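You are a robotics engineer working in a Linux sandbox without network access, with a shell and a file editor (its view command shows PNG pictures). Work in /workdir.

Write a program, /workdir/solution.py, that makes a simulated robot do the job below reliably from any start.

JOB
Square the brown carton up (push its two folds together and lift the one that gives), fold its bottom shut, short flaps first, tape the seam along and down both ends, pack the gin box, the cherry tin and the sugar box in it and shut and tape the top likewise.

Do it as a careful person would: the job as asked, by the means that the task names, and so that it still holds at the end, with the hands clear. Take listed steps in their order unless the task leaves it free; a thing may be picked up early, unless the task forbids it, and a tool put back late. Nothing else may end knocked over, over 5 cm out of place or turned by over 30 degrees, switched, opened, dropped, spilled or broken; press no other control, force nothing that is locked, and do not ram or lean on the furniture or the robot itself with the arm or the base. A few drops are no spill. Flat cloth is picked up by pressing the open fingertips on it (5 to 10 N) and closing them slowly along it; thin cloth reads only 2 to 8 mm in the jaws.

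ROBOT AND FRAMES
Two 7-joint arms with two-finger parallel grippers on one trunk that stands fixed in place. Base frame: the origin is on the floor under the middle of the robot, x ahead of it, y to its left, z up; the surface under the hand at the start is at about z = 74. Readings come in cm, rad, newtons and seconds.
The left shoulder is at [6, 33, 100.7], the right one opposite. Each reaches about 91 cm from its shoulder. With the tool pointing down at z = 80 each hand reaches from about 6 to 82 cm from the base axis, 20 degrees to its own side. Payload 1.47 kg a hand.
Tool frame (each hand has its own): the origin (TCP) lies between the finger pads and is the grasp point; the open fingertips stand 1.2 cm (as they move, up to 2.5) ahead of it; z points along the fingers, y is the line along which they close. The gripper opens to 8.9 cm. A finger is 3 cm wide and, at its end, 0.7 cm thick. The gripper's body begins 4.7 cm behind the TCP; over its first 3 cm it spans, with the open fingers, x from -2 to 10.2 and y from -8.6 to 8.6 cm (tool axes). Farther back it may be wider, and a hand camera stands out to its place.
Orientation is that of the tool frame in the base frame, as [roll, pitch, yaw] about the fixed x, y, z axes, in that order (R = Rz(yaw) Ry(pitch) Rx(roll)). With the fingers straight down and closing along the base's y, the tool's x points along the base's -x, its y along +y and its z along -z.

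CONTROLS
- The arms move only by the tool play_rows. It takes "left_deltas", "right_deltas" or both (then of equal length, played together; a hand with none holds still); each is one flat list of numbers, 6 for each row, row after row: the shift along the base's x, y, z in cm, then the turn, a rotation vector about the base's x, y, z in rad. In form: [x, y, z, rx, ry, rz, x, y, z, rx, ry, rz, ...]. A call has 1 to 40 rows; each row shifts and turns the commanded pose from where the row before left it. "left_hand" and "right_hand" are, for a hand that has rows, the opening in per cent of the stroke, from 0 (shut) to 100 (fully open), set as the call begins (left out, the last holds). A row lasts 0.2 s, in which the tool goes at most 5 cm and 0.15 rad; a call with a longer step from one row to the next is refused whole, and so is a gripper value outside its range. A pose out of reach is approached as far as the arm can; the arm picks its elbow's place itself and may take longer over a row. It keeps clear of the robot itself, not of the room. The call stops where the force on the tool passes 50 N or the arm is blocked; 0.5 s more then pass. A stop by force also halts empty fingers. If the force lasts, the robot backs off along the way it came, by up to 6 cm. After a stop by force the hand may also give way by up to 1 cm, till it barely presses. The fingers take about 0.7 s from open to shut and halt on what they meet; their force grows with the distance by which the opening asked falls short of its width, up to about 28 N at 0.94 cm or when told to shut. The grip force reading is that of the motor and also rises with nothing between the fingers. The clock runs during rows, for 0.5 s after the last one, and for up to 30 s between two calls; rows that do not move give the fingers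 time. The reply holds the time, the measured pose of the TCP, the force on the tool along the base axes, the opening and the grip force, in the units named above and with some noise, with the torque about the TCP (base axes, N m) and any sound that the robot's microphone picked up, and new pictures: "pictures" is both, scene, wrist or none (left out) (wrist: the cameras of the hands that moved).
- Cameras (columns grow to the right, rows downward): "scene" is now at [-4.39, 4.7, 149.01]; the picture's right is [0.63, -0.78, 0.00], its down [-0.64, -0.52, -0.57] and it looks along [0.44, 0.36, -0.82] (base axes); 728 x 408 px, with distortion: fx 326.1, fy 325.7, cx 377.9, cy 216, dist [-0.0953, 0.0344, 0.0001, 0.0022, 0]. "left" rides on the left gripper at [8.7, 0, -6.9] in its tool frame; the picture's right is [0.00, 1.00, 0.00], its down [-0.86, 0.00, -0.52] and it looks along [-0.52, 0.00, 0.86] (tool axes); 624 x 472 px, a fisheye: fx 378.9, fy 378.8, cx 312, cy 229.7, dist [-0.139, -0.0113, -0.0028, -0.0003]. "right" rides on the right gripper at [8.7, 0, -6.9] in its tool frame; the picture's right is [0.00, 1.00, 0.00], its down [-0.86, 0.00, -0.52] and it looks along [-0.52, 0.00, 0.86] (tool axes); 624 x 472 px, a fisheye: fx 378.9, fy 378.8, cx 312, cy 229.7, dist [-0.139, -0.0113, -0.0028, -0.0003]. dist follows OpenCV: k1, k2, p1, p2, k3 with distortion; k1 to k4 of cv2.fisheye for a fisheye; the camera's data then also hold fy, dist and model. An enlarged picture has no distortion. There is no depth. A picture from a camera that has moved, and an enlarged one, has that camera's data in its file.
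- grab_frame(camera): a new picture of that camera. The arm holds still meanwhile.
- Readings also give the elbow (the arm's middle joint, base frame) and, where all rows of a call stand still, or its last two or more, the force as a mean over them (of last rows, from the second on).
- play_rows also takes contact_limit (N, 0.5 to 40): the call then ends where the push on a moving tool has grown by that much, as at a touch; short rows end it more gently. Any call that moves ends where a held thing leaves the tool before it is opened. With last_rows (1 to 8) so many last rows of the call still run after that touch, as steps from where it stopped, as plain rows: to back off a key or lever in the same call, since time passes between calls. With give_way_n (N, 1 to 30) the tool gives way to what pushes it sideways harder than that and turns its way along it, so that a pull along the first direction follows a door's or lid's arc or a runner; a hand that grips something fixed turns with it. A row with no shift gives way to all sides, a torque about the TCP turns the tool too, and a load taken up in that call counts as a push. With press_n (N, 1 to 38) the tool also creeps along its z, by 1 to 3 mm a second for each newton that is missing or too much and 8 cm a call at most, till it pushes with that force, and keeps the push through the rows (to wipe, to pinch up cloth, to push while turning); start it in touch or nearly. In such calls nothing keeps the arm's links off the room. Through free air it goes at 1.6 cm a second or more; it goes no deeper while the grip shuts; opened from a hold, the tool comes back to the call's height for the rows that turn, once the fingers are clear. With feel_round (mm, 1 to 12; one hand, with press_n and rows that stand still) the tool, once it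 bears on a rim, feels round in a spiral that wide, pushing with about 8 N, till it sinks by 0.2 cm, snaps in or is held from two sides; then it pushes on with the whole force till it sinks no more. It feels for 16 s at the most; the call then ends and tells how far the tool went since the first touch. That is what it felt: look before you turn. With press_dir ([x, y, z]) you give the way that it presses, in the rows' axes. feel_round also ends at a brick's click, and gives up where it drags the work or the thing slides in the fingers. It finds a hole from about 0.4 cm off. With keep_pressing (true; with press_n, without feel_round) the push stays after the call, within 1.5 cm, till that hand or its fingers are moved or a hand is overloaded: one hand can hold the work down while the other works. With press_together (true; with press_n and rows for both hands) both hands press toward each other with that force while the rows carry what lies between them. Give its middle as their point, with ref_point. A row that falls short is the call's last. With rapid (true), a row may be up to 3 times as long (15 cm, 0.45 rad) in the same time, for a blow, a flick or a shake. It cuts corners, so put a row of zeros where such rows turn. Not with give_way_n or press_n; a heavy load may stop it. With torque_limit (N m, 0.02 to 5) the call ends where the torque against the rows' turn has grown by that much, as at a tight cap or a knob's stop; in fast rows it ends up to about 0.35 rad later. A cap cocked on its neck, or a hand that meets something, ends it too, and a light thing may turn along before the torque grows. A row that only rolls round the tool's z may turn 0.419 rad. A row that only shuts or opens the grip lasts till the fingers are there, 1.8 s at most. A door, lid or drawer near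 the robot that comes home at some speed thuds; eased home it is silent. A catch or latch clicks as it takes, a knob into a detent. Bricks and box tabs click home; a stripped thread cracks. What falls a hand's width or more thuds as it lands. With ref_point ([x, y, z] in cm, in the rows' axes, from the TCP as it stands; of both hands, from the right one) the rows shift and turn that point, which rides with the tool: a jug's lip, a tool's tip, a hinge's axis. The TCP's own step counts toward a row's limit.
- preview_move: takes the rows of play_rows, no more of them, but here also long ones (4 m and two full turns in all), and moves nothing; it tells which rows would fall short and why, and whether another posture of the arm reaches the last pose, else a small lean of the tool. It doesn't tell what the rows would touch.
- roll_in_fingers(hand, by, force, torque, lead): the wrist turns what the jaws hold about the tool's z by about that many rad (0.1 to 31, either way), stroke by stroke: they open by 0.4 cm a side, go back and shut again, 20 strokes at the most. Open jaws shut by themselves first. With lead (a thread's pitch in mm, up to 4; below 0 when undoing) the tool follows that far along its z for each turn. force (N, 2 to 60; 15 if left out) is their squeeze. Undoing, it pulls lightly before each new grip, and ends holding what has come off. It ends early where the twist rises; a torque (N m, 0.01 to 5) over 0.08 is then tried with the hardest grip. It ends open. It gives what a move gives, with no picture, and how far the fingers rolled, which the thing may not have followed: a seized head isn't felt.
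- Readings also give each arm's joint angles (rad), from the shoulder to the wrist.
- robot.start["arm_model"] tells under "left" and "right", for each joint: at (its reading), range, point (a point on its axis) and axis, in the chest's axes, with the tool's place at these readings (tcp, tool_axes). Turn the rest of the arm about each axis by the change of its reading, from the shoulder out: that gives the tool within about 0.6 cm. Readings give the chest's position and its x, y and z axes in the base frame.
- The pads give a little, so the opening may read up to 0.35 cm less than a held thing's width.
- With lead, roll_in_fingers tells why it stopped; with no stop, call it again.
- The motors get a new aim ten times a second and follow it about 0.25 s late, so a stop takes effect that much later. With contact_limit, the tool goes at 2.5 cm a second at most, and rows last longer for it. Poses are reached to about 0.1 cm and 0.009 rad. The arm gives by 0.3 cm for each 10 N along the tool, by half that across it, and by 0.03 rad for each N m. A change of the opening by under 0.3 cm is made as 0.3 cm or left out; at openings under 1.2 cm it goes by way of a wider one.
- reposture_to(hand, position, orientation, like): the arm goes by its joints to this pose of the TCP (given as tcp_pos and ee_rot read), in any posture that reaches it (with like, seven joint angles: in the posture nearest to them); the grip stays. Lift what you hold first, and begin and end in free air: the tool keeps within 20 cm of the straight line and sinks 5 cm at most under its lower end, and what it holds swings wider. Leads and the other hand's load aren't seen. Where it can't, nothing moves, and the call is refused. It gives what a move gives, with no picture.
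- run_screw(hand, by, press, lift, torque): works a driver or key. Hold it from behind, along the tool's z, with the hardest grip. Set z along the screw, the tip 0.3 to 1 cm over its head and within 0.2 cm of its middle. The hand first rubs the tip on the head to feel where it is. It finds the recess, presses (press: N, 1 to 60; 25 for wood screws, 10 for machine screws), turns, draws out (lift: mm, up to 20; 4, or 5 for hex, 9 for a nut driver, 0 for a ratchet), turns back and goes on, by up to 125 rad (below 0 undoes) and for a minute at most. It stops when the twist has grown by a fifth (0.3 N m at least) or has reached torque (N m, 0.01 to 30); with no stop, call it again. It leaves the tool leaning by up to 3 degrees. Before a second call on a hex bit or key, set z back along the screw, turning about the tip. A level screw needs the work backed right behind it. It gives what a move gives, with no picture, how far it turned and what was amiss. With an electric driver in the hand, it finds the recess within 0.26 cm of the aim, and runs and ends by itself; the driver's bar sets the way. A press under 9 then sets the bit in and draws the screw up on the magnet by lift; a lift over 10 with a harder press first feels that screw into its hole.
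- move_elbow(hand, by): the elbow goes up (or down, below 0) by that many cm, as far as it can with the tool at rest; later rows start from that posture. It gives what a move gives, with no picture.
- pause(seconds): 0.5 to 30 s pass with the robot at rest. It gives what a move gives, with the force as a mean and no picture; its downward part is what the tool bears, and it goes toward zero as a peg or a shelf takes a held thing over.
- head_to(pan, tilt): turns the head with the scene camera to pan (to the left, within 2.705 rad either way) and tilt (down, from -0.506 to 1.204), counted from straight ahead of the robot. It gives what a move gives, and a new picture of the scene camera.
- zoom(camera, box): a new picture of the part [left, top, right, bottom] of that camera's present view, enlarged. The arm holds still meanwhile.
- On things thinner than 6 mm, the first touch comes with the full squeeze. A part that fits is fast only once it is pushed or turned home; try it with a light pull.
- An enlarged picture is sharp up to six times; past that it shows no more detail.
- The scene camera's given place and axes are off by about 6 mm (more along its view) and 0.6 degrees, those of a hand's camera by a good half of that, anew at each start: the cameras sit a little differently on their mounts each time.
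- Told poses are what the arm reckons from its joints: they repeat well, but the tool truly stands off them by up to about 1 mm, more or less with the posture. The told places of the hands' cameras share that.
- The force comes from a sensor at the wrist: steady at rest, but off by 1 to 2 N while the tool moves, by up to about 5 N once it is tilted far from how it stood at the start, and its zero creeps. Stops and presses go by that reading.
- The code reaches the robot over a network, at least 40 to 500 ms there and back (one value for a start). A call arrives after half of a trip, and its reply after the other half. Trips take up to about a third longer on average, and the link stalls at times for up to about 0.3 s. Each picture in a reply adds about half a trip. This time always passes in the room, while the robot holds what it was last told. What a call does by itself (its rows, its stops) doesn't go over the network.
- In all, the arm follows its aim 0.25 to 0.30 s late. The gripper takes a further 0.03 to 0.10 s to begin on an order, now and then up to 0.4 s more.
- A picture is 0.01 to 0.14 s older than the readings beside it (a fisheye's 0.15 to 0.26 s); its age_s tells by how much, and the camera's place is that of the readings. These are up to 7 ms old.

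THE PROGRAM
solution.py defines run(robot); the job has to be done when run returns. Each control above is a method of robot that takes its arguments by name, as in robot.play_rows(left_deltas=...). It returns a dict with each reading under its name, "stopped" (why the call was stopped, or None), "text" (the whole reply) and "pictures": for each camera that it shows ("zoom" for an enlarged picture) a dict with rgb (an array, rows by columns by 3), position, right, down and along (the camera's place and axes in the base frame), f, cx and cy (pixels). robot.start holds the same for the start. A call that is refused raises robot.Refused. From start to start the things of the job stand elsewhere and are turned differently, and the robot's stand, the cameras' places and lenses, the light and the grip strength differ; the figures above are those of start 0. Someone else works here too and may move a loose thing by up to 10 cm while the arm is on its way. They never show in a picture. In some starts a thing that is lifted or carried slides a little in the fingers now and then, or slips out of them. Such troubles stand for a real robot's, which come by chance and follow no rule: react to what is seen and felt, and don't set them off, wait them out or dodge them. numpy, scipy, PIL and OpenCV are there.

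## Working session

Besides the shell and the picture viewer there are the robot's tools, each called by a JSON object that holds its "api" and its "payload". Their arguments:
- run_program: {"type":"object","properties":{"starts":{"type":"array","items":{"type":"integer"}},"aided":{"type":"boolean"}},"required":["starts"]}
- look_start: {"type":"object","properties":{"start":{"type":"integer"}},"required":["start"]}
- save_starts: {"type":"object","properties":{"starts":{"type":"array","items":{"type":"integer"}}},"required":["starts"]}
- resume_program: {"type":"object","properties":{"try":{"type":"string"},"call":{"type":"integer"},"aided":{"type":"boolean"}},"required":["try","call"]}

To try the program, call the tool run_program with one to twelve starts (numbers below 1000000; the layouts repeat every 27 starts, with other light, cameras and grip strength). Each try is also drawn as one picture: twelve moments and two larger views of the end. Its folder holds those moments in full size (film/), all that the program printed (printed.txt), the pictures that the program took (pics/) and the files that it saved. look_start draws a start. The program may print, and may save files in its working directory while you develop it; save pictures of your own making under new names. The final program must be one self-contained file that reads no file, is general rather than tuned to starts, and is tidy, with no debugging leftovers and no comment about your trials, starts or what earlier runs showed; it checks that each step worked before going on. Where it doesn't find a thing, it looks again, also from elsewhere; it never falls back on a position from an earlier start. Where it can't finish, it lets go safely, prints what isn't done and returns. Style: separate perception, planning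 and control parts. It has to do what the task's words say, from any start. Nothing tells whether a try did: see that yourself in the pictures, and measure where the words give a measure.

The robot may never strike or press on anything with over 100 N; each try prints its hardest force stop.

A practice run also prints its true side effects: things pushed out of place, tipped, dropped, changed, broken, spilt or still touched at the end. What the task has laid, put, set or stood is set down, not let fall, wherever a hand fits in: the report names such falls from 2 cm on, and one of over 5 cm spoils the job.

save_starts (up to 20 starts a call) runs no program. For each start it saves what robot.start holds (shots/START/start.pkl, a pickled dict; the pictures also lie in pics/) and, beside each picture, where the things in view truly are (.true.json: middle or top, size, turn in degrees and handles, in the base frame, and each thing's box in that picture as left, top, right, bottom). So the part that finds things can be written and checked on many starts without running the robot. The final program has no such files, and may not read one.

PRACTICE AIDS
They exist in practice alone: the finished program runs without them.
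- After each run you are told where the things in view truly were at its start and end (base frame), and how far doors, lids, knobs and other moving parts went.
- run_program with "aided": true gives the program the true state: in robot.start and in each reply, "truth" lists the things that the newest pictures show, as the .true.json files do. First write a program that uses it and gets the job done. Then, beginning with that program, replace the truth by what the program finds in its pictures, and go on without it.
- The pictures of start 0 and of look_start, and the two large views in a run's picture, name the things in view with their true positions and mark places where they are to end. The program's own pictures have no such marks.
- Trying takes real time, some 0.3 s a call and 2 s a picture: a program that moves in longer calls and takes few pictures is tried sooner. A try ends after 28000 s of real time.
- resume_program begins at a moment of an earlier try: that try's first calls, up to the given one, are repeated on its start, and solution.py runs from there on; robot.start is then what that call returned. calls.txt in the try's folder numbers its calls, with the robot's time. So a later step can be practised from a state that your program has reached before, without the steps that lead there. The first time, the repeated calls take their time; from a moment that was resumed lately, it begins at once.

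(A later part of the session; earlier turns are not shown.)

```bash
cd /workdir; cat src/p5_job.py
```

```text
# ================================================================ the job

TRIES = 7    # for each step


class Job:
    """The steps of the job. Each can be begun anew after a Trouble."""

    def __init__(self, robot):
        self.hands, self.eyes = Hands(robot), Eyes(robot)
        self.shape, self.spot = FLAT, None    # the carton
        self.seen_clearly = None              # its spot as last seen with the arms out of the way
        self.things = {}                      # where the goods and the tape gun lie, or were taken from
        self.seen_twice = None                # the spot of one of them that a second search has borne out
        self.packed, self.mirror = [], None   # the goods in the carton, and which way round their pattern lies
        self.gun_home = None                  # where the tape gun has to go back to
        self.gun_misses = 0                   # how often in a row the hand has failed to take hold of it

    @property
    def room(self):
        return self.hands.room

    # ---- getting about

    def obstacles(self):
        """What an arm has to stay out of when it swings: the low things on the table, and the carton."""
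        out = [Bulk(Spot(self.room.front + 45, 0, 0), (50, 200), 6)]
        if self.spot is not None:
            size = np.abs(self.shape.points).max(0)
            out.append(Bulk(self.spot, size[:2], size[2]))
        return out

    def swing(self, hand, way):
        self.hands.swing(hand, way, self.obstacles())

    def park(self, *hands):
        for hand in hands or HANDS:
            if gap(self.hands.aim[hand], PARK[hand])[0] > 2 and self.hands.holds(hand) != GUN:
                self.swing(hand, [PARK[hand]])

    def choose(self, plan, choices):
        """The first choice whose plan leaves the arms enough room, or else the one that leaves most."""
        margins = []
        for choice in choices:
            margins.append(self.hands.margin(ways_of(plan(choice))))
            if margins[-1] > 3:
                break
        log('choose', np.array(margins))
        return choices[int(np.argmax(margins))]

    def approach(self, plan, choices):
        """Brings the hands to the start of the best plan(choice), for where the carton is then; gives the choice."""
        for _ in range(3):
            choice = self.choose(plan, choices)
            ways = ways_of(plan(choice))
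            for hand in HANDS:
                if hand not in ways:
                    self.park(hand)
            for hand, way in ways.items():
                self.swing(hand, way)
            expected = self.spot
            self.find_carton()
            start = {hand: way[:1] for hand, way in ways_of(plan(choice)).items()}
            off = max(gap(self.hands.aim[hand], way[0])[0] for hand, way in start.items())
            if off < 4 and abs(self.spot.yaw - expected.yaw) < 10:
                if off > 0.6:
                    self.hands.move(start)
                return choice
        raise Trouble('the carton does not stay in its place')

    def withdraw(self):
        """Lets go of the carton and takes the hands clear of it."""
        hands = self.hands
        top = TABLE + max(bulk.top for bulk in self.obstacles())
        for hand in HANDS:
            if not hands.holds(hand) and hands.shut[hand]:
                hands.grip(hand, hands.width(hand) + 2)
        hands.move({hand: [relieved(hands.aim[hand], hands.force(hand))] for hand in HANDS})
        with suppress(Trouble):
            hands.ease({hand: [lifted(hands.aim[hand], top + REACHES[hands.holds(hand)])] for hand in HANDS}, 20)
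        self.park()

    def let_go(self):
        """Sets down whatever the hands hold and takes them away."""
        for action in (self.withdraw, self.put_good_back, self.put_gun_back, self.park):
            try:
                action()
            except Trouble as trouble:
                print(f'While letting go: {trouble}.')

    # ---- looking

    def look(self, candidates, reach=11, swing=30):
        """How well each (shape, spot) fits, near that spot, to what the head camera sees."""
        points = np.vstack([spot.world(shape.points) for shape, spot in candidates])
        size, middle = np.ptp(points, axis=0), (points.min(0) + points.max(0)) / 2
        view = self.eyes.head(block(size + (2 * reach, 2 * reach, 0), middle))
        return [fit(view, shape, spot, reach, swing, self.hands.balls()) for shape, spot in candidates]

    def look_at_table(self):
        return self.eyes.head(block((66, 100, 6), (self.room.front + 23, self.room.left - 43, TABLE + 3)))

    def find_carton(self):
        """Looks where the carton is. With the arms in the picture, that may only show that it is still there."""
        [match] = self.look([(self.shape, self.spot)])
        check(self, match)
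        doubtful = match.hidden > 0.2 or self.spot is self.seen_clearly
        if doubtful and match.kept > 0.85 and (match.hidden > 0.2 or match.spot.distance(self.spot) < 2):
            return
        if doubtful or match.quality < 0.75:
            self.stand_back()
        else:
            self.spot = match.spot

    def stand_back(self):
        """Takes the hands away, for a clear look at the carton."""
        self.park()
        for reach, swing, needed in ((11, 30, 0.75), (20, 80, 0.6)):
            [match] = self.look([(self.shape, self.spot)], reach, swing)
            check(self, match)
            if match.quality > needed:
                self.spot = self.seen_clearly = match.spot
                return
        self.eyes.turn_head()
        raise Trouble('the carton is not to be seen in the shape that it should have')

    def identify(self, candidates):
        """Takes the carton to have that one of the (shape, spot) candidates which explains the picture best."""
        matches = self.look(candidates)
        best = int(np.argmax([match.weight() for match in matches]))
        log('identify', best, matches[best].spot, np.array([m.quality for m in matches]), np.array([m.cover / matches[best].cover for m in matches]))
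        self.shape, near = candidates[best]
        self.spot = matches[best].spot if matches[best].quality > 0.75 else near

    def confirm(self, after, target):
        """Makes sure that the carton has taken on the shape after, near the target."""
        self.identify([(after, target), (self.shape, self.spot)])
        if self.shape is not after:
            raise Trouble('the carton has stayed as it was')

    def look_round(self):
        """Takes note of things that have been moved."""
        view = self.look_at_table()
        for name, spot in self.things.items():
            match = fit(view, SHAPES[name], spot, 12, 45)
            if match.quality > 0.8 and match.spot.distance(spot) > 1:
                log('MOVED', name, spot, match.spot, match.quality)
                self.things[name] = match.spot

    def views_for(self, name):
        """Views in which to search for a thing: from the head, then from above the likeliest places."""
        self.park()
        yield self.look_at_table()
        hand = 'right' if name == GUN else 'left'
        for spot in (self.things[name], self.spot):
            self.swing(hand, [look_pose([spot.foot], self.room, -90 * SIDES[hand], self.obstacles())])
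            self.hands.grip(hand, STROKE)
            yield self.eyes.wrist(hand)

    def locate(self, name):
        """Searches for a thing that is not where it was; gives the shape in which it is seen."""
        for view in self.views_for(name):
            match = find_thing(view, name, self.room, 16)
            if name == GUN:
                match = max(match, fit(view, ON_EDGE, self.things[GUN], 4, 15), key=Match.weight)
            log('find', name, match.spot, match.quality, match.shape is UPTURNED, match.shape is ON_EDGE)
            if match.quality - match.hidden > 0.55:
                self.things[name] = match.spot
                return match.shape
        raise Trouble(f'the {name} is not to be seen')

    def sight(self, hand, name):
        """Looks at a thing from the hand that hovers over it. True if it still lies about where it was thought to."""
        expected = self.things[name]
        match = fit(self.eyes.wrist(hand), SHAPES[name], expected, 3, 12)
        log('sight', name, expected, match.spot, match.quality, match.hidden)
        off, trusted = match.spot.distance(expected), expected is self.seen_twice
        self.seen_twice = None
        if match.quality > (0.7 if name == GUN else 0.3 + 0.1 * off) and match.hidden < 0.3 and off < 3.5:
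            self.things[name] = match.spot
            return off < 1.5
        if trusted:
            return True
        shape = self.locate(name)
        if self.things[name].distance(expected) < 0.7:
            self.seen_twice = self.things[name]
        if name == GUN:
            self.set_gun_right(shape)
        return False

    def find_all(self):
        """Finds the table, the flat carton, the goods and the tape gun with the head camera."""
        room = self.hands.room = find_room(self.eyes.head())
        self.eyes.edges = room.front, room.left
        view = self.look_at_table()
        for name in SHAPES:
            match = find_thing(view, name, room)
            if match.quality < 0.55:
                raise Trouble(f'the {name} is not to be seen')
            self.things[name] = match.spot
        near = search(view, FLAT, (room.front - 8, room.back), (room.left - 80, room.left - 10))
        self.spot = fit(view, FLAT, near, 6, 45).spot
        return [('scene', view, name, middle_of(name, spot)) for name, spot in self.things.items()]

    def survey(self):
        """Finds everything, and sets the cameras right by seeing the same things from several sides."""
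        self.park()
        self.eyes.fix = dict.fromkeys(self.eyes.fix, np.zeros(6))
        self.eyes.turn_head()
        sightings, first = self.find_all(), dict(self.things)
        for hand, names in (('left', GOODS), ('right', [GUN])):
            for camera_side in (90, -90):
                points = [middle_of(name, first[name]) for name in names]
                self.swing(hand, [look_pose(points, self.room, camera_side, self.obstacles())])
                self.hands.grip(hand, STROKE)
                view = self.eyes.wrist(hand)
                for name in names:
                    match = fit(view, SHAPES[name], first[name], 5, 10)
                    if match.quality > 0.8:
                        sightings.append((hand, view, name, middle_of(name, match.spot)))
            self.park(hand)
        sightings += self.find_all()
        if any(first[name].distance(spot) > 1 for name, spot in self.things.items()):
            raise Trouble('something was moved while the cameras were being set')
        log('sightings', len(sightings))
        self.eyes.fix = calibrate(sightings)
        self.find_all()
        self.gun_home = self.things[GUN]
        check_all(self)

    # ---- making up the carton

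    def slide_flat(self):
        """Slides the flat carton to where the hands have room at its folds."""
        hands = self.hands
        for _ in range(2):
            target = flat_target(self.spot, self.room, bulks(self.things))
            log('flat', self.spot, target)
            if target is self.spot:
                return
            planned_from = self.spot
            pitch = self.approach(lambda pitch: plan_slide(self.spot, target, pitch), (0, 10, 20))
            if self.spot.distance(planned_from) < 2:
                plan = plan_slide(self.spot, target, pitch)
                hands.move(plan['near'], grip=dict(left=0, right=0))
                hands.ease(plan['down'])
                hands.drag(plan['slide'], 6)
                hands.move(plan['up'])
                self.spot = target
                self.find_carton()
            self.look_round()

    def raise_walls(self, pitch):
        hands, plan = self.hands, plan_square(self.shape, self.spot, pitch)
        hands.move(plan['near'], grip=dict(left=0, right=0))
        hands.ease(plan['down'])
        zero = hands.forces()
        hands.move(plan['push'], step=0.5)
        show(hands, 'push')
        if hands.squeeze(self.spot.across, zero) < 6 * squeezed(self.shape.angle):
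            raise Trouble('the folds are not between the hands')
        hands.move(plan['lift'], step=1.0)
        show(hands, 'lift'); truth(hands)
        plan = plan_square(self.shape, self.spot, pitch, hands.press(['right'], -Z, 14, 4.0, zero)['right'])
        show(hands, 'pressed'); truth(hands)
        hands.move(plan['leave'], step=2.0)
        show(hands, 'leave'); truth(hands)
        hands.move(plan['bend'], step=1.0)
        show(hands, 'bend'); truth(hands)
        if (hands.force('right') - zero['right'])[2] < 5:
            raise Trouble('the fold has slipped from the finger')
        hands.wait(6)
        hands.move(plan['back'], step=2)

    def square(self):
        if self.shape is FLAT:
            self.slide_flat()
        planned_from = self.spot
        pitch = self.approach(lambda pitch: plan_square(self.shape, self.spot, pitch), (0, 6, 12, 18))
        if self.spot.distance(planned_from) > 2:
            raise Trouble('the carton was moved')
        try:
            self.raise_walls(pitch)
            self.confirm(Carton(LYING, OPEN, OPEN), squared_spot(self.shape, self.spot))
        except Trouble:
            self.withdraw()
            self.identify([(shape, self.spot) for shape in [FLAT, *map(Sleeve, range(6, 79, 3))]])
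            raise

    def tip(self, after, target):
        """Sets the carton down at the target; tipped a quarter turn forward if after, its shape then, is another."""
        hands = self.hands
        angle, pitches = (0, (0, 12, 24)) if after is self.shape else (90, (60, 70, 50, 42, 34, 26, 78, 18))
        pitch = self.approach(lambda pitch: plan_tip(self.shape, self.spot, target, pitch, angle), pitches)
        plan = plan_tip(self.shape, self.spot, target, pitch, angle)
        hands.ease(plan['down'], grip=dict(left=CLAMP, right=CLAMP))
        zero = hands.forces()
        hands.move(plan['clamp'], step=0.5)
        show(hands, 'clamp')
        if hands.squeeze(self.spot.across, zero) < 4:
            raise Trouble('the carton is not between the hands')
        try:
            hands.move(plan['turn'], step=2, turn_step=0.1, carrying=True)
            hands.move(plan['lower'], step=0.5)
            show(hands, 'lower')
            if hands.squeeze(target.across, zero) < 3:
                raise Trouble('it has slipped from between the hands')
            hands.move(plan['release'], step=0.6)
            hands.move(plan['up'])
        except Trouble as trouble:
            print(f'While tipping the carton: {trouble}.')
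            self.withdraw()
            self.confirm(after, target)
        else:
            self.shape, self.spot = after, target
            self.find_carton()

    def stand_up(self):
< truncated lines 319-462 >
...[1], 0))
            plan = plan_tug(Spot(*aside[:2], gun.yaw + wrap(bar.yaw - gun.yaw, 180)), self.gun_home, *hold)
            hands.move({'right': plan['over']['right'][1:]}, rest=2)
        hands.move(plan['down'], contact_limit=4)
        with suppress(Trouble):    # the gun may fall over in the fingers at any time
            hands.grip('right', 0)
            show(hands, 'tug'); snap(self)
            hands.move(plan['pull'], contact_limit=15, carrying=True)
            if hands.width('right') > GRIPS[GUN][1]:
                hands.move(plan['topple'], contact_limit=15, carrying=True)
        show(hands, 'tugged'); snap(self)
        hands.grip('right', STROKE)
        hands.move(dict(right=[backed(hands.aim['right'], 10)]))
        snap(self)

    def set_gun_right(self, stance):
        """Lays the tape gun so that the hand can take it up for work. An upturned one is stood on its edge,
        where the hand can change over to its right side."""
        layout = partial(gun_layout, self.gun_home, self.room)
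        if self.gun_misses > 1:
            self.gun_misses = 1
            self.tug_gun()
            stance = self.locate(GUN)
        if stance is not ON_EDGE and not self.can_take_gun():
            side = -1 if stance is UPTURNED else 1
            self.move_gun(stance, stance, [layout()], [(side, 0, 0), (side, 0, 180), (side, 25, 0), (side, 45, 0)])
        if stance is UPTURNED:
            self.move_gun(UPTURNED, ON_EDGE, [layout(30), layout(15), layout(0)], [(-1, 45, 0)])
            stance = self.locate(GUN)
        if stance is ON_EDGE:
            self.move_gun(ON_EDGE, RIGHT_SIDE_UP, [layout()], [(1, 45, 0)])

    def set_gun_down(self, down, opening=5.5):
        """Lowers the tape gun till the table bears it, and lets go. It may hang lower than it was grasped."""
        hands, zero = self.hands, self.hands.forces()
        hands.move(down, contact_limit=8)
        hands.press(['right'], -Z, 4, 2 + gap(hands.aim['right'], down['right'][-1])[0], zero)
        show(hands, 'laid')
        hands.release('right', opening)

    def hover_over_gun(self):
        """Brings the right hand over the tape gun, in a posture for taping, and sees that the gun lies ready there."""
        for _ in range(4):
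            taking = ways_of(plan_gun(self.things[GUN], self.room))['right'][1:]
            whole = taking + ways_of(plan_tape(self.shape, self.spot))['right']
            self.swing('right', whole if self.hands.margin(dict(right=whole)) > 0 else taking)
            self.hands.grip('right', 5.5)
            if self.sight('right', GUN):
                return
        raise Trouble('the tape gun does not stay in its place')

    def take_gun(self):
        """Takes the tape gun up; gives its seat in the hand."""
        hands = self.hands
        if self.gun_misses > 1:
            self.set_gun_right(self.locate(GUN))
        self.hover_over_gun()
        plan = plan_gun(self.things[GUN], self.room)
        hands.move(plan['near'])
        self.gun_misses += 1
        hands.ease(plan['down'], 5, slack=1.0)
        hands.press(['right'], -Z, 4, 1.6)
        hands.move(dict(right=[shifted(hands.aim['right'], Z * 0.33)]))    # the fingertips advance as they close
        hands.take('right', GUN, GUN_LOAD)
        self.gun_misses = 0
        show(hands, 'gripped')
        seat = self.gun_seat()
        hands.move(plan['up'], step=2.5)
        return seat

    def carry_gun(self, way):
        """Takes the gun to the start of the way: straight there, unless the arm needs another posture for the way."""
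        if self.hands.can_follow('right', way):
            self.hands.move(dict(right=way[:1]), step=2.5, turn_step=0.1)
        else:
            log('The gun has to swing', self.hands.joints('right'))
            self.swing('right', way)

    def ready_gun(self):
        """Brings the gun beside the carton; gives the force read in free air, with it slanted and upright."""
        weights, plan = [], plan_tape(self.shape, self.spot)
        self.carry_gun(ways_of(plan)['right'])
        for stage in ('slanted', 'upright'):
            self.hands.move(plan[stage], step=2.5, turn_step=0.1, rest=3)
            weights.append((self.hands.aim['right'][1] @ GRASP_AXES.T, self.hands.force('right')))
        log('weights', weights[0][1], weights[1][1], self.hands.joints('right')); slip(self.hands)
        return weights

    def tape(self):
        """Holds the long flaps shut and lays a strip up the far wall, along the seam and down the near wall."""
        hands = self.hands
        self.put_gun_back()
        self.stand_back()
        if hands.margin(ways_of(plan_tape(self.shape, self.spot))) < -2:
            self.tip(self.shape, self.taping_place())
            self.stand_back()
        seat = self.take_gun()
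        roller = Roller(hands, self.ready_gun())
        pitch = self.approach(lambda pitch: plan_hold(self.shape, self.spot, pitch), (18, 26, 10))
        hold, plan = plan_hold(self.shape, self.spot, pitch), plan_tape(self.shape, self.spot)
        track = seam_track(self.shape, self.spot)
        hands.grip('left', 6)
        zero = hands.forces()
        hands.ease(hold['down'], 25)
        hands.ease(hold['shut'], 25, grip=dict(left=4))
        hands.press(['left'], -Z, 12, 1.0, zero)
        show(hands, 'held'); truth(hands)
        hands.move(plan['above'], step=2)
        slide = self.gun_seat() - seat
        log('seat', seat, slide)
        if not hands.holds('right') or np.hypot(slide[0] / 1.5, slide[2]) > 0.9:
            raise Trouble('the tape gun has slid in the fingers')
        hands.ease(plan['enter'], 4)
        if not roller.feel(track['far_wall'][:1]):
            raise Trouble('the roller does not meet the carton')
        hands.heard('rip')
        roller.feel(track['far_wall'][1:])
        roller.climb(track['far_edge'])
        begun = hands.heard('rip')
        roller.feel(track['start'])
        self.shape = self.shape.with_flaps(SHUT)
        hands.move(hold['lift'], step=1.0, grip=dict(left=4.6))
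        hands.move(hold['aside'], step=1.5, grip=dict(left=0))
        hands.press(['left'], -Z, 10, 3.0)
        show(hands, 'aside'); truth(hands); slip(hands)
        roller.feel(track['seam'])
        roller.run(track['near_edge'])
        roller.feel(track['near_wall'])
        slip(hands)
        cut = hands.heard('snap') or any(roller.run([mark]) or hands.heard('snap') for mark in track['cut'])
        hands.move(plan['leave'], step=2)
        hands.move(hold['up'])
        if not (begun and cut):
            raise Trouble('the tape was not cut' if begun else 'the tape did not take on the far wall')
        self.check_tape()

    def check_tape(self):
        self.stand_back()
        if min(taped_share(self.eyes.head(self.spot.world(self.shape.points * 1.2)), self.shape, self.spot)) < 0.7:
            raise Trouble('the strip is not all there')

    def put_gun_back(self):
        """Lays the gun down in its place, if the hand holds it. It may hang lower than it was grasped."""
        hands = self.hands
        if not hands.holds('right'):
            return
        self.things[GUN] = self.gun_home
        plan = plan_gun(self.gun_home, self.room)
        hands.move(plan_tape(self.shape, self.spot)['slanted'], step=2.5, turn_step=0.1)
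        self.carry_gun(ways_of(plan)['right'])
        hands.move(plan['over'], step=2.5)
        slip(hands)
        self.set_gun_down(plan['down'])
        hands.move({'right': plan['over']['right'][1:]})

    def return_gun(self):
        """Lays the gun where it was taken from; takes it up again if it has come to lie elsewhere."""
        for _ in range(3):
            self.put_gun_back()
            if not self.sight('right', GUN):
                self.hover_over_gun()
            gun, home = self.things[GUN], self.gun_home
            if gun.distance(home) < 3 and abs(wrap(gun.yaw - home.yaw)) < 15:
                return
            self.take_gun()
        raise Trouble('the tape gun is not back in its place')

    # ---- packing

    def tip_on_end(self):
        self.look_round()
        target = packing_target(self.room, bulks(self.things))
        self.tip(Carton(ON_END, OPEN, SHUT), Spot(max(target.x, 48), target.y, 0))

    def tip_upright(self):
        self.tip(Carton(LENGTHWISE, OPEN, SHUT), packing_target(self.room, bulks(self.things)))

    def around(self, name):
        """All that stands round a good."""
        others = {other: spot for other, spot in self.things.items() if other != name}
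        return bulks(others) + fixtures(self.room) + self.obstacles()[1:]

    def choose_grasp(self, name, spot, needed):
        """A way to take a good up at the spot that leaves the hand and the arm the needed room, if there is one."""
        for grasp in grasps(name, spot, self.around(name), needed)[:6]:
            if self.hands.margin(ways_of(plan_pick(name, grasp))) > 0.6 + needed:
                return grasp

    def choose_drag(self, name):
        """Which good to slide where, for the hand to get at the named one."""
        spot = self.things[name]
        for target in drag_targets(name, spot, self.room, self.around(name)):
            if self.choose_grasp(name, target, 1.5):
                return name, target
        for other in sorted(set(self.things) - {name, GUN}, key=lambda other: spot.distance(self.things[other])):
            start = self.things[other]
            for target in drag_targets(other, start, self.room, self.around(other)):
                if target.distance(spot) > start.distance(spot) + 7:
                    return other, target
        raise Trouble(f'there is no getting at the {name}')

    def drag(self, name, target):
        hands = self.hands
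        log('drag', name, self.things[name], target)
        slants = [(lean, pitch) for lean in (10, 22) for pitch in (10, 22, 34, 44)]
        slant = self.choose(lambda slant: plan_drag(name, self.things[name], target, *slant), slants)
        plan = plan_drag(name, self.things[name], target, *slant)
        self.swing('left', ways_of(plan)['left'])
        hands.move(plan['over'], grip=dict(left=STROKE))
        if self.sight('left', name):
            plan = plan_drag(name, self.things[name], target, *slant)
            hands.move(plan['near'], grip=dict(left=0), rest=3)
            hands.ease(plan['down'], 5, slack=1.0)
            hands.drag(plan['slide'], 6)
            self.things[name] = target
            hands.move(plan['up'])

    def pick(self, name):
        """Takes a good up, after making room for the hand if need be."""
        hands, opening = self.hands, GOODS[name][1] + 1.5
        for _ in range(8):
            grasp = self.choose_grasp(name, self.things[name], 0.4)
            log('grasp', name, grasp)
            if grasp is None:
                self.drag(*self.choose_drag(name))
                continue
            plan = plan_pick(name, grasp)
            self.swing('left', ways_of(plan)['left'])
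            hands.move(plan['over'], grip=dict(left=opening))
            if self.sight('left', name):
                break
            if self.in_carton(name):
                return
        else:
            raise Trouble(f'the {name} could not be got at')
        seen = self.things[name]
        self.things[name] = Spot(seen.x, seen.y, grasp.yaw + wrap(seen.yaw - grasp.yaw, SHAPES[name].period))
        plan = plan_pick(name, self.things[name])
        hands.move(plan['near'])
        hands.ease(plan['down'], 5)
        hands.take('left', name)
        hands.move(plan['up'])
        show(hands, 'picked'); in_hand(self, name)

    def put_good_back(self):
        hands, name = self.hands, self.hands.holds('left')
        if name is None:
            return
        plan = plan_pick(name, self.things[name])
        self.swing('left', ways_of(plan)['left'])
        hands.move(plan['over'])
        hands.move(plan['down'], contact_limit=4)
        hands.release('left', GOODS[name][1] + 1.5)
        hands.move(plan['up'])

    def place(self, name):
        hands = self.hands
        self.approach(lambda _: plan_place(name, self.spot, self.mirror), [None])
        in_hand(self, name)
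        plan = plan_place(name, self.spot, self.mirror)
        hands.move(plan['near'])
        hands.ease(plan['down'], 5, slack=1.5)
        show(hands, 'down')
        if not hands.holds('left'):
            raise Trouble(f'the {name} has slipped out')
        hands.release('left', GOODS[name][1] + 0.6)
        hands.move(plan['up'], step=2)
        self.things[name] = slot(name, self.spot, self.mirror)
        share = share_seen(self.eyes.wrist('left'), name, self.things[name], FLOOR)
        log('seen', share); goods(self)
        if share < 0.2:
            self.locate(name)

    def pack(self, name):
        self.put_good_back()
        self.stand_back()
        if self.mirror is None:
            self.mirror = max(MIRRORS, key=lambda mirror: min(
                self.hands.margin(ways_of(plan_place(good, self.spot, mirror))) for good in SLOTS))
        if not self.in_carton(name):
            self.pick(name)
        if self.hands.holds('left'):
            self.place(name)
        if not self.in_carton(name):
            raise Trouble(f'the {name} is not in the carton')
        del self.things[name]
        self.packed.append(name)

    def in_carton(self, name):
        return np.all(np.abs(self.spot.local(self.things[name].foot)[:2]) < (LONG, SHORT))

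    def parts(self):
        """The parts of the job in their order, each with its steps."""
        return [
            ('finding the things', [self.survey]),
            ('squaring the carton up', [self.square]),
            ('folding its bottom shut', [self.stand_up, self.fold_short_flaps, self.turn_for_taping,
                                         self.fold_long_flaps]),
            ('taping its bottom', [self.tape]),
            ('laying the tape gun aside', [self.return_gun]),
            ('turning it over', [self.tip_on_end, self.tip_upright]),
            *[(f'packing the {name}', [partial(self.pack, name)]) for name in SLOTS],
            ('folding its top shut', [self.turn_for_folding, self.fold_short_flaps, self.turn_for_taping,
                                      partial(self.fold_long_flap, 'right'), partial(self.fold_long_flap, 'left')]),
            ('taping its top', [self.tape]),
            ('putting the tape gun back', [self.return_gun]),
            ('taking the hands away', [self.park]),
        ]

    def achieve(self, step):
        """Does a step, and begins it anew if it runs into trouble."""
        for attempt in range(1, TRIES + 1):
            try:
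                if attempt > 1:
                    self.withdraw()
                return step()
            except (Trouble, self.hands.robot.Refused) as trouble:
                if attempt == TRIES:
                    raise
                print(f'Beginning a step anew: {trouble}.')
                troubled(self)
```

```bash
cd /workdir; sed -n 315,466p src/p5_job.py
```

```text
            self.shape, self.spot = after, target
            self.find_carton()

    def stand_up(self):
        self.look_round()
        self.tip(Carton(CROSSWISE, OPEN, OPEN), folding_target(self.room, bulks(self.things)))

    def bend_flaps(self, plan_for, dwell, flaps):
        """Both hands bend a pair of flaps at once."""
        hands = self.hands
        plan = plan_for(self.approach(plan_for, (0, 5, 10)))
        hands.ease(plan['down'], grip=dict(left=0, right=0))
        zero = hands.forces()
        hands.ease(plan['bend'], 25, step=0.9)
        show(hands, 'bent'); truth(hands)
        if min(hands.force(hand)[2] - zero[hand][2] for hand in HANDS) < 1.5:
            raise Trouble('a flap was missed')
        hands.wait(dwell)
        hands.move(plan['back'], step=1.5)
        hands.move(plan['up'])
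        self.shape = self.shape.with_flaps(flaps)

    def fold_short_flaps(self):
        """Bends them well past level, as far as the goods allow, since they spring back."""
        deepest = 112 if self.packed else 130
        self.bend_flaps(lambda pitch: plan_short_flaps(self.shape, self.spot, pitch, deepest), 4, SHORTS_FOLDED)

    def fold_long_flaps(self):
        self.bend_flaps(lambda pitch: plan_long_flaps(self.shape, self.spot, pitch), 0.5, FOLDED)

    def fold_long_flap(self, hand):
        """Folds one long flap of the full carton; under the first, the other hand holds the short flaps down."""
        hands, first = self.hands, hand == 'right'
        self.stand_back()

        def plan_for(pitch):
            plan = plan_long_flap(self.shape, self.spot, hand, pitch)
            return {**plan, 'pin': ways_of(plan_pin(self.shape, self.spot))} if first else plan
        pitch = self.approach(plan_for, (12, 20, 4))
        pin = plan_pin(self.shape, self.spot)
        if first:
            hands.move(pin['near'], grip=dict(left=STROKE))
            hands.ease(pin['down'], 15)
            show(hands, 'pinned')
        hands.ease(plan_for(pitch)['down'], grip={hand: 0})
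        zero = hands.forces()
        plan = plan_long_flap(self.shape, self.spot, hand, pitch, hands.press([hand], -Z, 11, 1.4)[hand] - 0.2)
        hands.ease(plan['bend'], 16, step=0.8)
        show(hands, 'bent'); truth(hands)
        if hands.force(hand)[2] - zero[hand][2] < 1.5:
            raise Trouble('a flap was missed')
        hands.wait(2)
        hands.move(plan['back'], step=1.5)
        hands.move(plan['up'])
        if first:
            hands.move(pin['up'])
        self.shape = self.shape.with_flaps(ONE_LONG_FOLDED if first else FOLDED)

    def turn(self, stance, target):
        """Turns the carton a quarter round by a long flap, into the stance."""
        hands = self.hands
        if self.shape.stance is not stance:
            self.shape = Carton(stance, self.shape.flaps, self.shape.other_flaps)
            self.spot = Spot(self.spot.x, self.spot.y, self.spot.yaw - 90)
        pitch = self.approach(lambda pitch: plan_turn(self.shape, self.spot, target, pitch), (0, 12, 24))
        plan = plan_turn(self.shape, self.spot, target, pitch)
        hands.grip('right', 4)
        hands.ease(plan['down'])
        if not 0.15 < hands.grip('right', 0) < 0.8:
            raise Trouble('the flap is not between the fingers')
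        self.spot = self.spot.toward(target, 0.5)
        hands.move(plan['turn'], step=1.5, turn_step=0.1, carrying=True)
        show(hands, 'turned')
        hands.grip('right', 3)
        hands.move(plan['up'])
        self.spot = target
        self.find_carton()
        if self.spot.distance(target) > 3 or abs(self.spot.yaw - target.yaw) > 10:
            raise Trouble('the carton has not turned with the hand')

    def taping_place(self):
        self.look_round()
        shut = Carton(LENGTHWISE, SHUT, self.shape.other_flaps)

        def plan_for(spot):
            return {**plan_tape(shut, spot), 'hold': ways_of(plan_hold(shut, spot, 18))}
        return self.choose(plan_for, tape_targets(self.room, self.things))

    def turn_for_taping(self):
        self.turn(LENGTHWISE, self.taping_place())

    def turn_for_folding(self):
        self.turn(CROSSWISE, folding_target(self.room, bulks(self.things)))

    # ---- taping

    def gun_seat(self):
        """How far off its planned place in the hand the tape gun is seen."""
        place, tool = self.hands.pose('right')
        axes = tool @ GRASP_AXES.T
        return hub_offset(self.eyes.wrist('right'), place - axes @ GRASP, axes)

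    def clear_of_carton(self, plan):
        return clearance(hand_points(plan['down']['right'][0], 5.5), self.obstacles()[1:]) > 0.5

    def can_take_gun(self):
        """Whether the tape gun lies so that the hand can take it up for work."""
        gun, home = self.things[GUN], self.gun_home
        plan = plan_gun(gun, self.room)
        return (abs(wrap(gun.yaw)) < 45 and gun.y > home.y - 7 and self.clear_of_carton(plan)
                and self.hands.margin(ways_of(plan)) > 0)

    def move_gun(self, stance, after, targets, holds):
        """Sets the tape gun down anew: from its stance into another, at one of the targets, by one of the holds."""
        hands, gun = self.hands, self.things[GUN]
        holds = [hold for hold in holds if self.clear_of_carton(plan_handle(stance, gun, *hold))] or holds
        hold = self.choose(lambda hold: plan_handle(stance, gun, *hold), holds)
        target = self.choose(lambda target: plan_handle(after, target, *hold), targets)
        take, lay = plan_handle(stance, gun, *hold), plan_handle(after, target, *hold)
        log('move gun', gun, target, hold)
        taking, laying = ways_of(take)['right'], lay['up']['right'] + ways_of(lay)['right'][::-1][1:]
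        self.swing('right', taking + laying if hands.margin(dict(right=taking + laying)) > 0 else taking)
        hands.move(take['over'], grip=dict(right=5.5), rest=2)
        self.gun_misses += 1
        hands.ease(take['down'], 4, slack=1.0)
        hands.take('right', GUN, loose_load(stance, gun, hands.aim['right']))
        self.gun_misses = 0
        hands.move(take['up'], step=2, carrying=True)
        show(hands, 'lifted'); snap(self)
        self.carry_gun(laying)
        show(hands, 'swung'); snap(self)
        self.set_gun_down(lay['down'], 7.5 if after is ON_EDGE else 5.5)
        snap(self)
        hands.move({'right': lay['over']['right'][::-1]})
        self.things[GUN] = target
        snap(self)

    def tug_gun(self):
        """Pulls the tape gun out into the open and lets it lie flat, for it may be leaning on something."""
        hands, gun = self.hands, self.things[GUN]
        hold = self.choose(lambda hold: plan_tug(gun, self.gun_home, *hold), [(0, 180), (25, 0), (45, 0)])
        plan = plan_tug(gun, self.gun_home, *hold)
        self.swing('right', ways_of(plan)['right'])
        hands.move(plan['over'], grip=dict(right=STROKE))
        bar = search_handle(self.eyes.wrist('right'), self.room)
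        log('tug', gun, bar, hold)
        if bar.distance(gun) < 8:
            aside = gun.world((0, gun.local(bar.foot)[1], 0))
            plan = plan_tug(Spot(*aside[:2], gun.yaw + wrap(bar.yaw - gun.yaw, 180)), self.gun_home, *hold)
            hands.move({'right': plan['over']['right'][1:]}, rest=2)
        hands.move(plan['down'], contact_limit=4)
        with suppress(Trouble):    # the gun may fall over in the fingers at any time
```

```bash
cd /workdir; cat src/p4_control.py; cat src/p6_run.py; cat src/dbg.py
```

```text
# ================================================================ control

class Hands:
    """Moves the two hands and keeps track of the poses that they are told to hold."""

    def __init__(self, robot):
        self.robot, self.reply = robot, robot.start
        self.arms = {hand: Arm(robot.start, hand) for hand in HANDS}
        self.aim = {hand: self.pose(hand) for hand in HANDS}
        self.room = Room(front=20.0, left=max(45.0, self.pose('left')[0][1] + 10.5), leaflet=Spot(62, 15, 0))
        self.held, self.shut, self.sounds = dict.fromkeys(HANDS), dict.fromkeys(HANDS, False), ''

    def pose(self, hand):
        return (np.array(self.reply[hand + '_tcp_pos'], float),
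                Rotation.from_euler('xyz', self.reply[hand + '_ee_rot']).as_matrix())

    def force(self, hand):
        return np.array(self.reply[hand + '_wrist_force'], float)

    def forces(self):
        return {hand: self.force(hand) for hand in HANDS}

    def squeeze(self, across, zero):
        """The lesser of the forces with which the two hands push toward each other."""
        return min((self.force(hand) - zero[hand]) @ across * SIDES[hand] for hand in HANDS)

    def width(self, hand):
        return self.reply[hand + '_gripper_width']

    def joints(self, hand):
        return np.array(self.reply[hand + '_joint angles'], float)

    def balls(self, hands=HANDS, wider=1.0):
        """Balls that hold the arms as they stand."""
        groups = [group for hand in hands for group in self.arms[hand].balls(self.joints(hand)[None])]
        centres, radii = zip(*groups)
        return Balls(np.concatenate(centres, 1)[0], np.hstack(radii) + wider)

    def note(self, hand, name, load=LIGHT_LOAD):
        """Notes what the hand holds from now on."""
        self.held[hand], self.arms[hand].load = name, load

    def fits(self, hand, name, slack=0.0):
        least, most = GRIPS[name]
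        return least - slack < self.width(hand) < most + slack

    def holds(self, hand):
        """The name of what the hand holds, unless that has slipped out."""
        if self.held[hand] and not self.fits(hand, self.held[hand], 0.4):
            self.note(hand, None)
        return self.held[hand]

    def heard(self, sound):
        """Whether the sound came since this was last asked."""
        sounds, self.sounds = self.sounds, ''
        return sound in sounds

    def call(self, control, **arguments):
        try:
            self.reply = getattr(self.robot, control)(**arguments)
        except self.robot.Refused as refusal:
            raise Trouble(f'a move was refused: {refusal}')
        self.sounds += ' '.join(line for line in self.reply['text'].split('\n') if 'heard' in line)

    def wait(self, seconds):
        self.call('pause', seconds=seconds)

    def rows(self, ways, step, turn_step):
        """Cuts the ways into rows, as many for one hand as for the other; and gives the leg that each row is in."""
        now, rows, legs = dict(self.aim), {hand: [] for hand in ways}, []
        for leg, poses in enumerate(zip(*ways.values())):
            deltas = {hand: np.r_[pose[0] - now[hand][0], rotvec(pose[1] @ now[hand][1].T)]
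                      for hand, pose in zip(ways, poses)}
            count = max(max(np.linalg.norm(d[:3]) / step, np.linalg.norm(d[3:]) / turn_step) for d in deltas.values())
            count = max(1, int(np.ceil(count - 1e-6)))
            legs += [leg] * count
            for hand, pose in zip(ways, poses):
                rows[hand] += [deltas[hand] / count] * count
                now[hand] = pose
        return rows, legs

    def move(self, ways, step=3.0, turn_step=0.14, rest=0, grip=None, carrying=False, **options):
        """The hands go through their lists of poses in step. False if a touch ended the move."""
        for hand, way in ways.items():
            if self.arms[hand].would_touch(self.joints(hand), [self.aim[hand]] + way, self.room):
                raise Trouble(f'the {hand} arm has no room for its next move')
        rows, legs = self.rows(ways, step, turn_step)
        rows = {hand: np.array(r + [np.zeros(6)] * rest) for hand, r in rows.items()}
        for hand, width in (grip or {}).items():
            options[hand + '_hand'], self.shut[hand] = float(np.clip(width / STROKE * 100, 0, 100)), width == 0
        for first in range(0, len(legs) + rest, 40):
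            part = {hand + '_deltas': r[first:first + 40].ravel().round(5).tolist() for hand, r in rows.items()}
            self.call('play_rows', **part, **options)
            stopped = self.reply['stopped'] or ('out of reach' if 'commanded pose' in self.reply['text'] else None)
            if not stopped:
                continue
            self.aim = {hand: self.pose(hand) for hand in HANDS}
            log('STOP', self.reply['stopped'] or self.reply['text'][-400:]); show(self, 'at')
            if 'as much as was asked' in stopped:
                return False
            parted = re.search(r'row (\d+) \((\w+) hand\): the held thing left', stopped)
            if not parted or carrying or self.held[parted[2]]:
                raise Trouble(f'a move did not get to its end: {stopped}')
            # The fingers have only parted from card that they were pressing on.
            leg = legs[min(first + int(parted[1]), len(legs)) - 1]
            return self.move({hand: way[leg:] for hand, way in ways.items()}, step, turn_step, rest, **options)
        if any(gap(self.pose(hand), way[-1])[0] > 3.5 for hand, way in ways.items()):
            self.aim = {hand: self.pose(hand) for hand in HANDS}
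            log('SOUND short', self.reply['text'], options); show(self, 'at')
            raise Trouble('a move has ended short')
        self.aim.update({hand: way[-1] for hand, way in ways.items()})
        return True

    def ease(self, ways, limit=8, slack=0.5, **options):
        """Goes slowly, and no further than to something that is in the way; that may lie slack from the end."""
        if not self.move(ways, contact_limit=limit, **options):
            if max(gap(self.aim[hand], way[-1])[0] for hand, way in ways.items()) > slack:
                raise Trouble('something is in the way of a hand')

    def grip(self, hand, width):
        """Opens or shuts the fingers where they are; gives the opening that they reach."""
        self.move({hand: [self.aim[hand]]}, grip={hand: width}, rest=4)
        return self.width(hand)

    def take(self, hand, name, load=LIGHT_LOAD):
        """Shuts the fingers on the named thing; opens them again if it is not between them."""
        opening = self.width(hand)
        self.note(hand, name, load)
        self.grip(hand, 0)
        if not self.fits(hand, name):
            log('missed with', self.width(hand))
            self.release(hand, opening)
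            raise Trouble(f'the {name} is not between the fingers')

    def release(self, hand, width):
        self.grip(hand, width)
        self.note(hand, None)

    def press(self, hands, way, force, reach, zero=None):
        """Steps along the way till each hand pushes with the force; gives how far each went."""
        zero, gone = zero or self.forces(), dict.fromkeys(hands, 0.0)
        while True:
            missing = {hand: force + (self.force(hand) - zero[hand]) @ way for hand in hands}
            steps = {hand: min(lack / 28, 0.3) if lack > 1.5 else 0.0 for hand, lack in missing.items()}
            if not any(steps.values()):
                return gone
            gone = {hand: gone[hand] + steps[hand] for hand in hands}
            if max(gone.values()) > reach:
                raise Trouble('there was nothing to press on')
            self.move({hand: [shifted(self.aim[hand], way * steps[hand])] for hand in hands})

    def drag(self, ways, force):
        """Presses down with the force and goes along the level ways."""
        zero = self.forces()
        for poses in zip(*ways.values()):
            self.press(ways, -Z, force, 2.0, zero)
            self.move({hand: [(at_height(place, self.aim[hand][0][2]), tool)]
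                       for hand, (place, tool) in zip(ways, poses)}, step=1.2)
            show(self, 'drag')

    def margin(self, ways):
        """The least free room (cm) that the arms have on the ways, each in its best posture."""
        return min(self.arms[hand].best_posture(way, self.room)[0] for hand, way in ways.items())

    def can_follow(self, hand, way):
        """Whether the arm, as it stands, can follow the way in straight lines."""
        rows = self.rows({hand: way}, np.inf, np.inf)[0][hand]
        return 'every row is in reach' in self.robot.preview_move(**{hand + '_deltas': np.ravel(rows).tolist()})['text']

    def reposture(self, hand, pose, posture):
        """Goes by the joints to the pose, in the posture; if the robot finds no way to that, in one of its choice."""
        goal = dict(hand=hand, position=pose[0].tolist(),
                    orientation=Rotation.from_matrix(pose[1]).as_euler('xyz').tolist())
        try:
            self.call('reposture_to', like=posture.tolist(), **goal)
        except Trouble:
            log('The posture was refused', hand, self.joints(hand), posture)
            self.call('reposture_to', **goal)
        self.aim[hand] = self.pose(hand)
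        if self.reply['stopped']:
            raise Trouble(f'a move did not get to its end: {self.reply["stopped"]}')

    def swing(self, hand, way, obstacles):
        """Goes by the joints to the way's first pose, in a posture from which the whole way can be followed."""
        obstacles = obstacles + [self.balls([other for other in HANDS if other != hand], -2)]
        route = plan_route(self.arms[hand], self.aim[hand], self.joints(hand), way, self.room, obstacles, STOPS[hand])
        for swing in route:
            swung(hand, swing.margin, swing.posture, len(route))
            if swing.margin < -3:
                raise Trouble(f'the {hand} arm has no posture for its next move')
            if gap(swing.start, self.aim[hand])[0] > 0.3:
                self.move({hand: [swing.start]}, step=4)
            self.reposture(hand, swing.end, swing.posture)
        if gap(self.aim[hand], way[0])[0] > 0.3:
            self.move({hand: way[:1]}, step=4)


class Roller:
    """Rolls the tape gun along marks with their forces, and learns from these how far off the roller is."""

    def __init__(self, hands, weights):
        self.hands, self.error = hands, np.zeros(3)
        self.weights = weights    # (the gun's axes, the force read in free air) for two leans

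    def force(self, axes):
        (first, first_force), (last, last_force) = self.weights
        share = (axes[2, 1] - first[2, 1]) / (last[2, 1] - first[2, 1])
        return self.hands.force('right') - first_force - (last_force - first_force) * share

    def run(self, marks, rest=0):
        self.hands.move(dict(right=[mark.pressing(self.error) for mark in marks]), step=0.8, turn_step=0.06, rest=rest)
        rolled(self, marks[-1])

    def feel(self, marks):
        """Stops at each mark till the roller presses as it should. False if it never did at one of them."""
        return all([any(self.adjust(mark) for _ in range(8)) for mark in marks])

    def adjust(self, mark):
        self.run([mark], rest=3)
        force = self.force(mark.axes)
        lack = mark.force - force @ mark.normal
        on_edge = abs(force @ np.cross(mark.normal, mark.axes[:, 2])) > 3
        off = 0.4 if on_edge else -0.7 * lack * (mark.normal @ gun_give(mark.axes) @ mark.normal)
        self.error = np.clip(self.error + mark.normal * off, -1.8, 1.8)
        return not on_edge and -0.4 * mark.force < lack < 0.15 * mark.force

    def climb(self, marks):
        """Goes up round an edge; there the direction of the force tells how high the roller is."""
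        for mark in marks:
            for _ in range(4):
                self.run([mark], rest=3)
                force = self.force(mark.axes)
                too_high = ROLLER_RADIUS * (unit(force) - mark.normal)[2] if np.linalg.norm(force) > 2.5 else 0.4
                self.error[2] -= 0.7 * too_high
                if abs(too_high) < 0.25:
                    break


def run(robot):
    job = Job(robot)
    parts = job.parts()
    undone = [name for name, _ in parts]
    for name, steps in parts:
        try:
            for step in steps:
                job.achieve(step)
            undone.remove(name)
        except Exception as trouble:
            print(f'Giving up {name}: {trouble}.')
            job.let_go()
            if steps != [job.return_gun]:
                break
    print(f'Not done: {"; ".join(undone)}.' if undone else 'The carton is packed, and taped at its bottom and its top.')
import pickle, base64, time, traceback, sys, builtins
_LOG=[None]
def print(*a,file=None):
    if _LOG[0] is None: _LOG[0]=open('log.txt','w',buffering=1)
    builtins.print(*a,file=_LOG[0])
    s=' '.join(map(str,a))
    if s.startswith(('Begin','FAILED','END','TRUE','MOVED','SOUND','While','The ')): builtins.print(s[:200])
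np.set_printoptions(precision=2,suppress=True,linewidth=200)
def _f(x):
    if isinstance(x,(float,np.floating)): return round(float(x),2)
    if isinstance(x,Spot): return '(%.1f %.1f %.1f)'%(x.x,x.y,x.yaw)
    return x
def log(*a): print(*[_f(x) for x in a])
def show(h,tag=''):
    L=h.reply
    print(tag,'t',L['time_s'],*[f"| {k[0]} {L[k+'_tcp_pos']} F{L[k+'_wrist_force']} w{L[k+'_gripper_width']}" for k in HANDS])
def _T(r): return {t['name']:t for t in r.get('truth',[])}
def _tl(T):
    s=' '.join(f"{n[13:].replace(' flap','').replace('bottom','B').replace('top','T').replace(' ','').replace('wall','W').replace('front','f').replace('back','b').replace('left','l').replace('right','r')}={t['now']:.0f}" for n,t in sorted(T.items()) if 'now' in t and abs(t['now'])>1.5)
    c=T.get('brown carton'); return s+' | '+str(c and (c['centre'],c['yaw'],c['tilt']))
def truth(h,tag='',cam='scene',quiet=False):
    if not AIDED[0]: return {}
    T=_T(h.robot.grab_frame(camera=cam))
    if not quiet: print('  #',tag,_tl(T))
    return T
def check(job,m):
    spot=m.spot if m else job.spot
    T=_T(job.eyes.robot.last); o=''
    W=[T.get('brown carton'+n) for n in ('',' back wall',' left wall',' right wall')]
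    for a,b in ((0,1),(2,3)):
        if W[a] and W[b] and isinstance(job.shape,Carton):
            c=(np.array(W[a]['centre'])+W[b]['centre'])/2; o='err %.2f %.2f z%.1f yaw %.1f'%(spot.x-c[0],spot.y-c[1],c[2],wrap(spot.yaw-bearing(np.array(W[a]['centre'])-W[b]['centre']),90))
    if isinstance(job.shape,Sleeve) and W[0]:
        y=W[0]['yaw']; c=np.array(W[0]['centre'])+heading(y)*8.1; o='err %.2f %.2f yaw %.1f'%(spot.x-c[0],spot.y-c[1],wrap(spot.yaw-y,90))
    log('carton',job.spot,'->',spot,m and 'q%.2f h%.2f k%.2f'%(m.quality,m.hidden,m.kept),o)
def check_all(job):
    T=_T(job.eyes.robot.last); log('room',job.room.front,job.room.left,job.room.leaflet,'fix',*job.eyes.fix.values())
    for n,p in job.things.items():
        t=T.get('red '+n if n==GUN else n)
        if t: b=t['handles'][0] if n==GUN else t['centre']; log(' ',n,p,'err',p.x-b[0],p.y-b[1],wrap(p.yaw-t['yaw'],SHAPES[n].period))
    check(job,None)
def goods(job):
    T=_T(job.eyes.robot.last)
    for n in GOODS:
        if n in T: log('  ',n,job.spot.local(np.array(T[n]['centre'])),wrap(T[n]['yaw']-job.spot.yaw,180),T[n]['tilt'])
def slip(h):
    if not AIDED[0]: return
    t=_T(h.robot.grab_frame(camera='right')).get('red tape gun')
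    if not t: print('  slip: no gun'); return
    p,R=h.pose('right'); F=R@GRASP_AXES.T
    c=F.T@(np.array(t['centre'])-p)+GRASP; g=F.T@(np.array(t['handles'][0])-p)+GRASP; d=c-g
    print('  slip h',g,'about v %.1f about w %.1f'%(np.degrees(np.arctan2(d[2],d[0])),np.degrees(np.arctan2(d[1],d[0]))-10.4))
def swung(hand,margin,q,n):
    if margin<1 or n>1: log('swing',hand,margin,q,n)
def rolled(r,mark):
    h=r.hands; o=[l for l in h.reply['text'].split('\n') if 'heard' in l]
    log('  roll',mark.point,round(float(np.degrees(np.arcsin(mark.axes[2,1])))),'F',r.force(mark.axes),'err',r.error,*o)
def in_hand(job,name):
    if not AIDED[0]: return
    h=job.hands; t=_T(h.robot.grab_frame(camera='left')).get(name)
    if t:
        p,R=h.pose('left'); p0,R0=hold_pose(name,Spot(0,0,0)); d=R0@R.T@(np.array(t['centre'])-p)+p0-Z*(TABLE+GOODS[name][2]/2)
        log('  in hand',d,'yaw',wrap(t['yaw']-bearing(R[:,0]),180),'tilt',t['tilt'])
def snap(job):
    t=_T(job.eyes.robot.grab_frame(camera='scene')).get('red tape gun'); print('  gun',t and (t['centre'],t['yaw'],t['tilt'],t['handles']))
def troubled(job):
    print(traceback.format_exc(limit=-2)); show(job.hands,'TROUBLE'); truth(job.hands,'TROUBLE')
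AIDED=[False]; FRESH=0
class Proxy:
    def __init__(s,robot,n): s.r=robot; s.n=n; s.start=s.last=robot.start; s.Refused=robot.Refused; AIDED[0]='truth' in robot.start; s.seen={}; s.job=None; s.quiet=set()
    def __getattr__(s,k):
        f=getattr(s.r,k)
        def g(**kw):
            s.n+=1; s.last=r=f(**kw)
            if k=='preview_move':
                if 'every row is in' not in r['text']: print('preview',r['text'][:500])
                return r
            for l in r['text'].split('\n'):
                if 'leant' in l: print('SOUND',s.n,l,r.get('left_joint angles'),r.get('right_joint angles'))
                if 'heard' in l and not set(l[6:].replace(',',' ').split())<={'rip','snap'}: print('SOUND',s.n,l)
            if k in('play_rows','reposture_to') and s.job.things:
                for hd in HANDS:
                    q=np.array([r[hd+'_joint angles']]); G=s.job.hands.arms[hd].balls(q); c=np.concatenate([g[0] for g in G],1); rr=np.concatenate([g[1] for g in G])
                    for nm,b in zip(('leaf','win'),fixtures(s.job.room)):
                        d=(b.distance(c)-rr)[0]+.5
                        if d.min()<0.7: print('  close',s.n,hd,nm,'ball',d.argmin(),round(d.min(),1),q[0])
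            for n,t in _T(r).items():
                if n in GOODS or n=='red tape gun':
                    if sys._getframe(4).f_code.co_name=='drag' or sys._getframe(5).f_code.co_name=='drag': s.quiet.add(n)
                    c=np.array(t['centre']); m=n.replace('red ','')
                    if n in s.seen and np.linalg.norm(c-s.seen[n])>1 and m not in s.job.hands.held.values() and m not in s.job.packed and m not in s.quiet: print('TRUE MOVE',s.n,n,s.seen[n],c,t['yaw'],t['tilt'])
                    s.seen[n]=c; s.quiet.discard(m)
            s.quiet|=set(s.job.hands.held.values())
            return r
        return g
def run(robot):
    robot=Proxy(robot,0); job=robot.job=Job(robot); first=0; notes=[]
    if CK:
        ck=pickle.loads(base64.b64decode(CK)); robot.n=ck['n']; first=ck['k']+1
        mk=lambda v: Spot(*v)
        st=lambda m:[s for s in (LYING,CROSSWISE,LENGTHWISE,ON_END) if np.allclose(s,m)][0]
        job.things={n:mk(v) for n,v in ck['things'].items()}; job.spot=mk(ck['spot']); job.shape=FLAT if ck['shape'] is None else Carton(st(ck['shape'][0]),*ck['shape'][1:])
        r=ck['room']; job.hands.room=Room(r[0],r[1],mk(r[2])); job.hands.aim=ck['aim']; job.eyes.edges=r[:2]; job.eyes.fix=ck['fix']; job.eyes.wide=dict(ck['wide'],rgb=np.zeros(ck['wide']['rgb'],np.uint8))
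        if FRESH: job.hands.aim={h:job.hands.pose(h) for h in HANDS}; robot.n=FRESH
        for k,v in ck['more'].items(): setattr(job,k,v)
        job.gun_home=mk(ck['home']) if 'home' in ck else job.things[GUN]
        if ck['k'] in (6,18): job.hands.note('right',GUN,GUN_LOAD)
    steps=[s for _,part in job.parts() for s in part]; T0=time.time()
    for k in range(first,len(steps)):
        step=steps[k]; name=getattr(step,'__name__',None) or step.func.__name__+' '+step.args[0]; t0=time.time(); print('==',k,name,'call',robot.n,'t',job.hands.reply['time_s'])
        try: job.achieve(step)
        except Exception:
            print(traceback.format_exc(limit=-3)); truth(job.hands,'FAILED'); print('FAILED in',k,name); job.let_go(); break
        t=lambda p:(p.x,p.y,p.yaw)
        pickle.dump(dict(n=robot.n,k=k,things={n:t(p) for n,p in job.things.items()},spot=t(job.spot),shape=None if job.shape is FLAT else (job.shape.stance,job.shape.flaps,job.shape.other_flaps),
            room=(job.room.front,job.room.left,t(job.room.leaflet)),aim=job.hands.aim,fix=job.eyes.fix,wide={**{a:b for a,b in job.eyes.wide.items() if a!='rgb'},'rgb':job.eyes.wide['rgb'].shape},
            home=t(job.gun_home),more=dict(packed=job.packed,mirror=job.mirror)),open(f'ck{k}.pkl','wb'))
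        if k==LAST: break
    if 'EXP' in globals():
        try: EXP(job)
        except Exception: print(traceback.format_exc(limit=-3)); print('FAILED exp')
    print('END after',k,name,'call',robot.n,'real %.0f'%(time.time()-T0))
```

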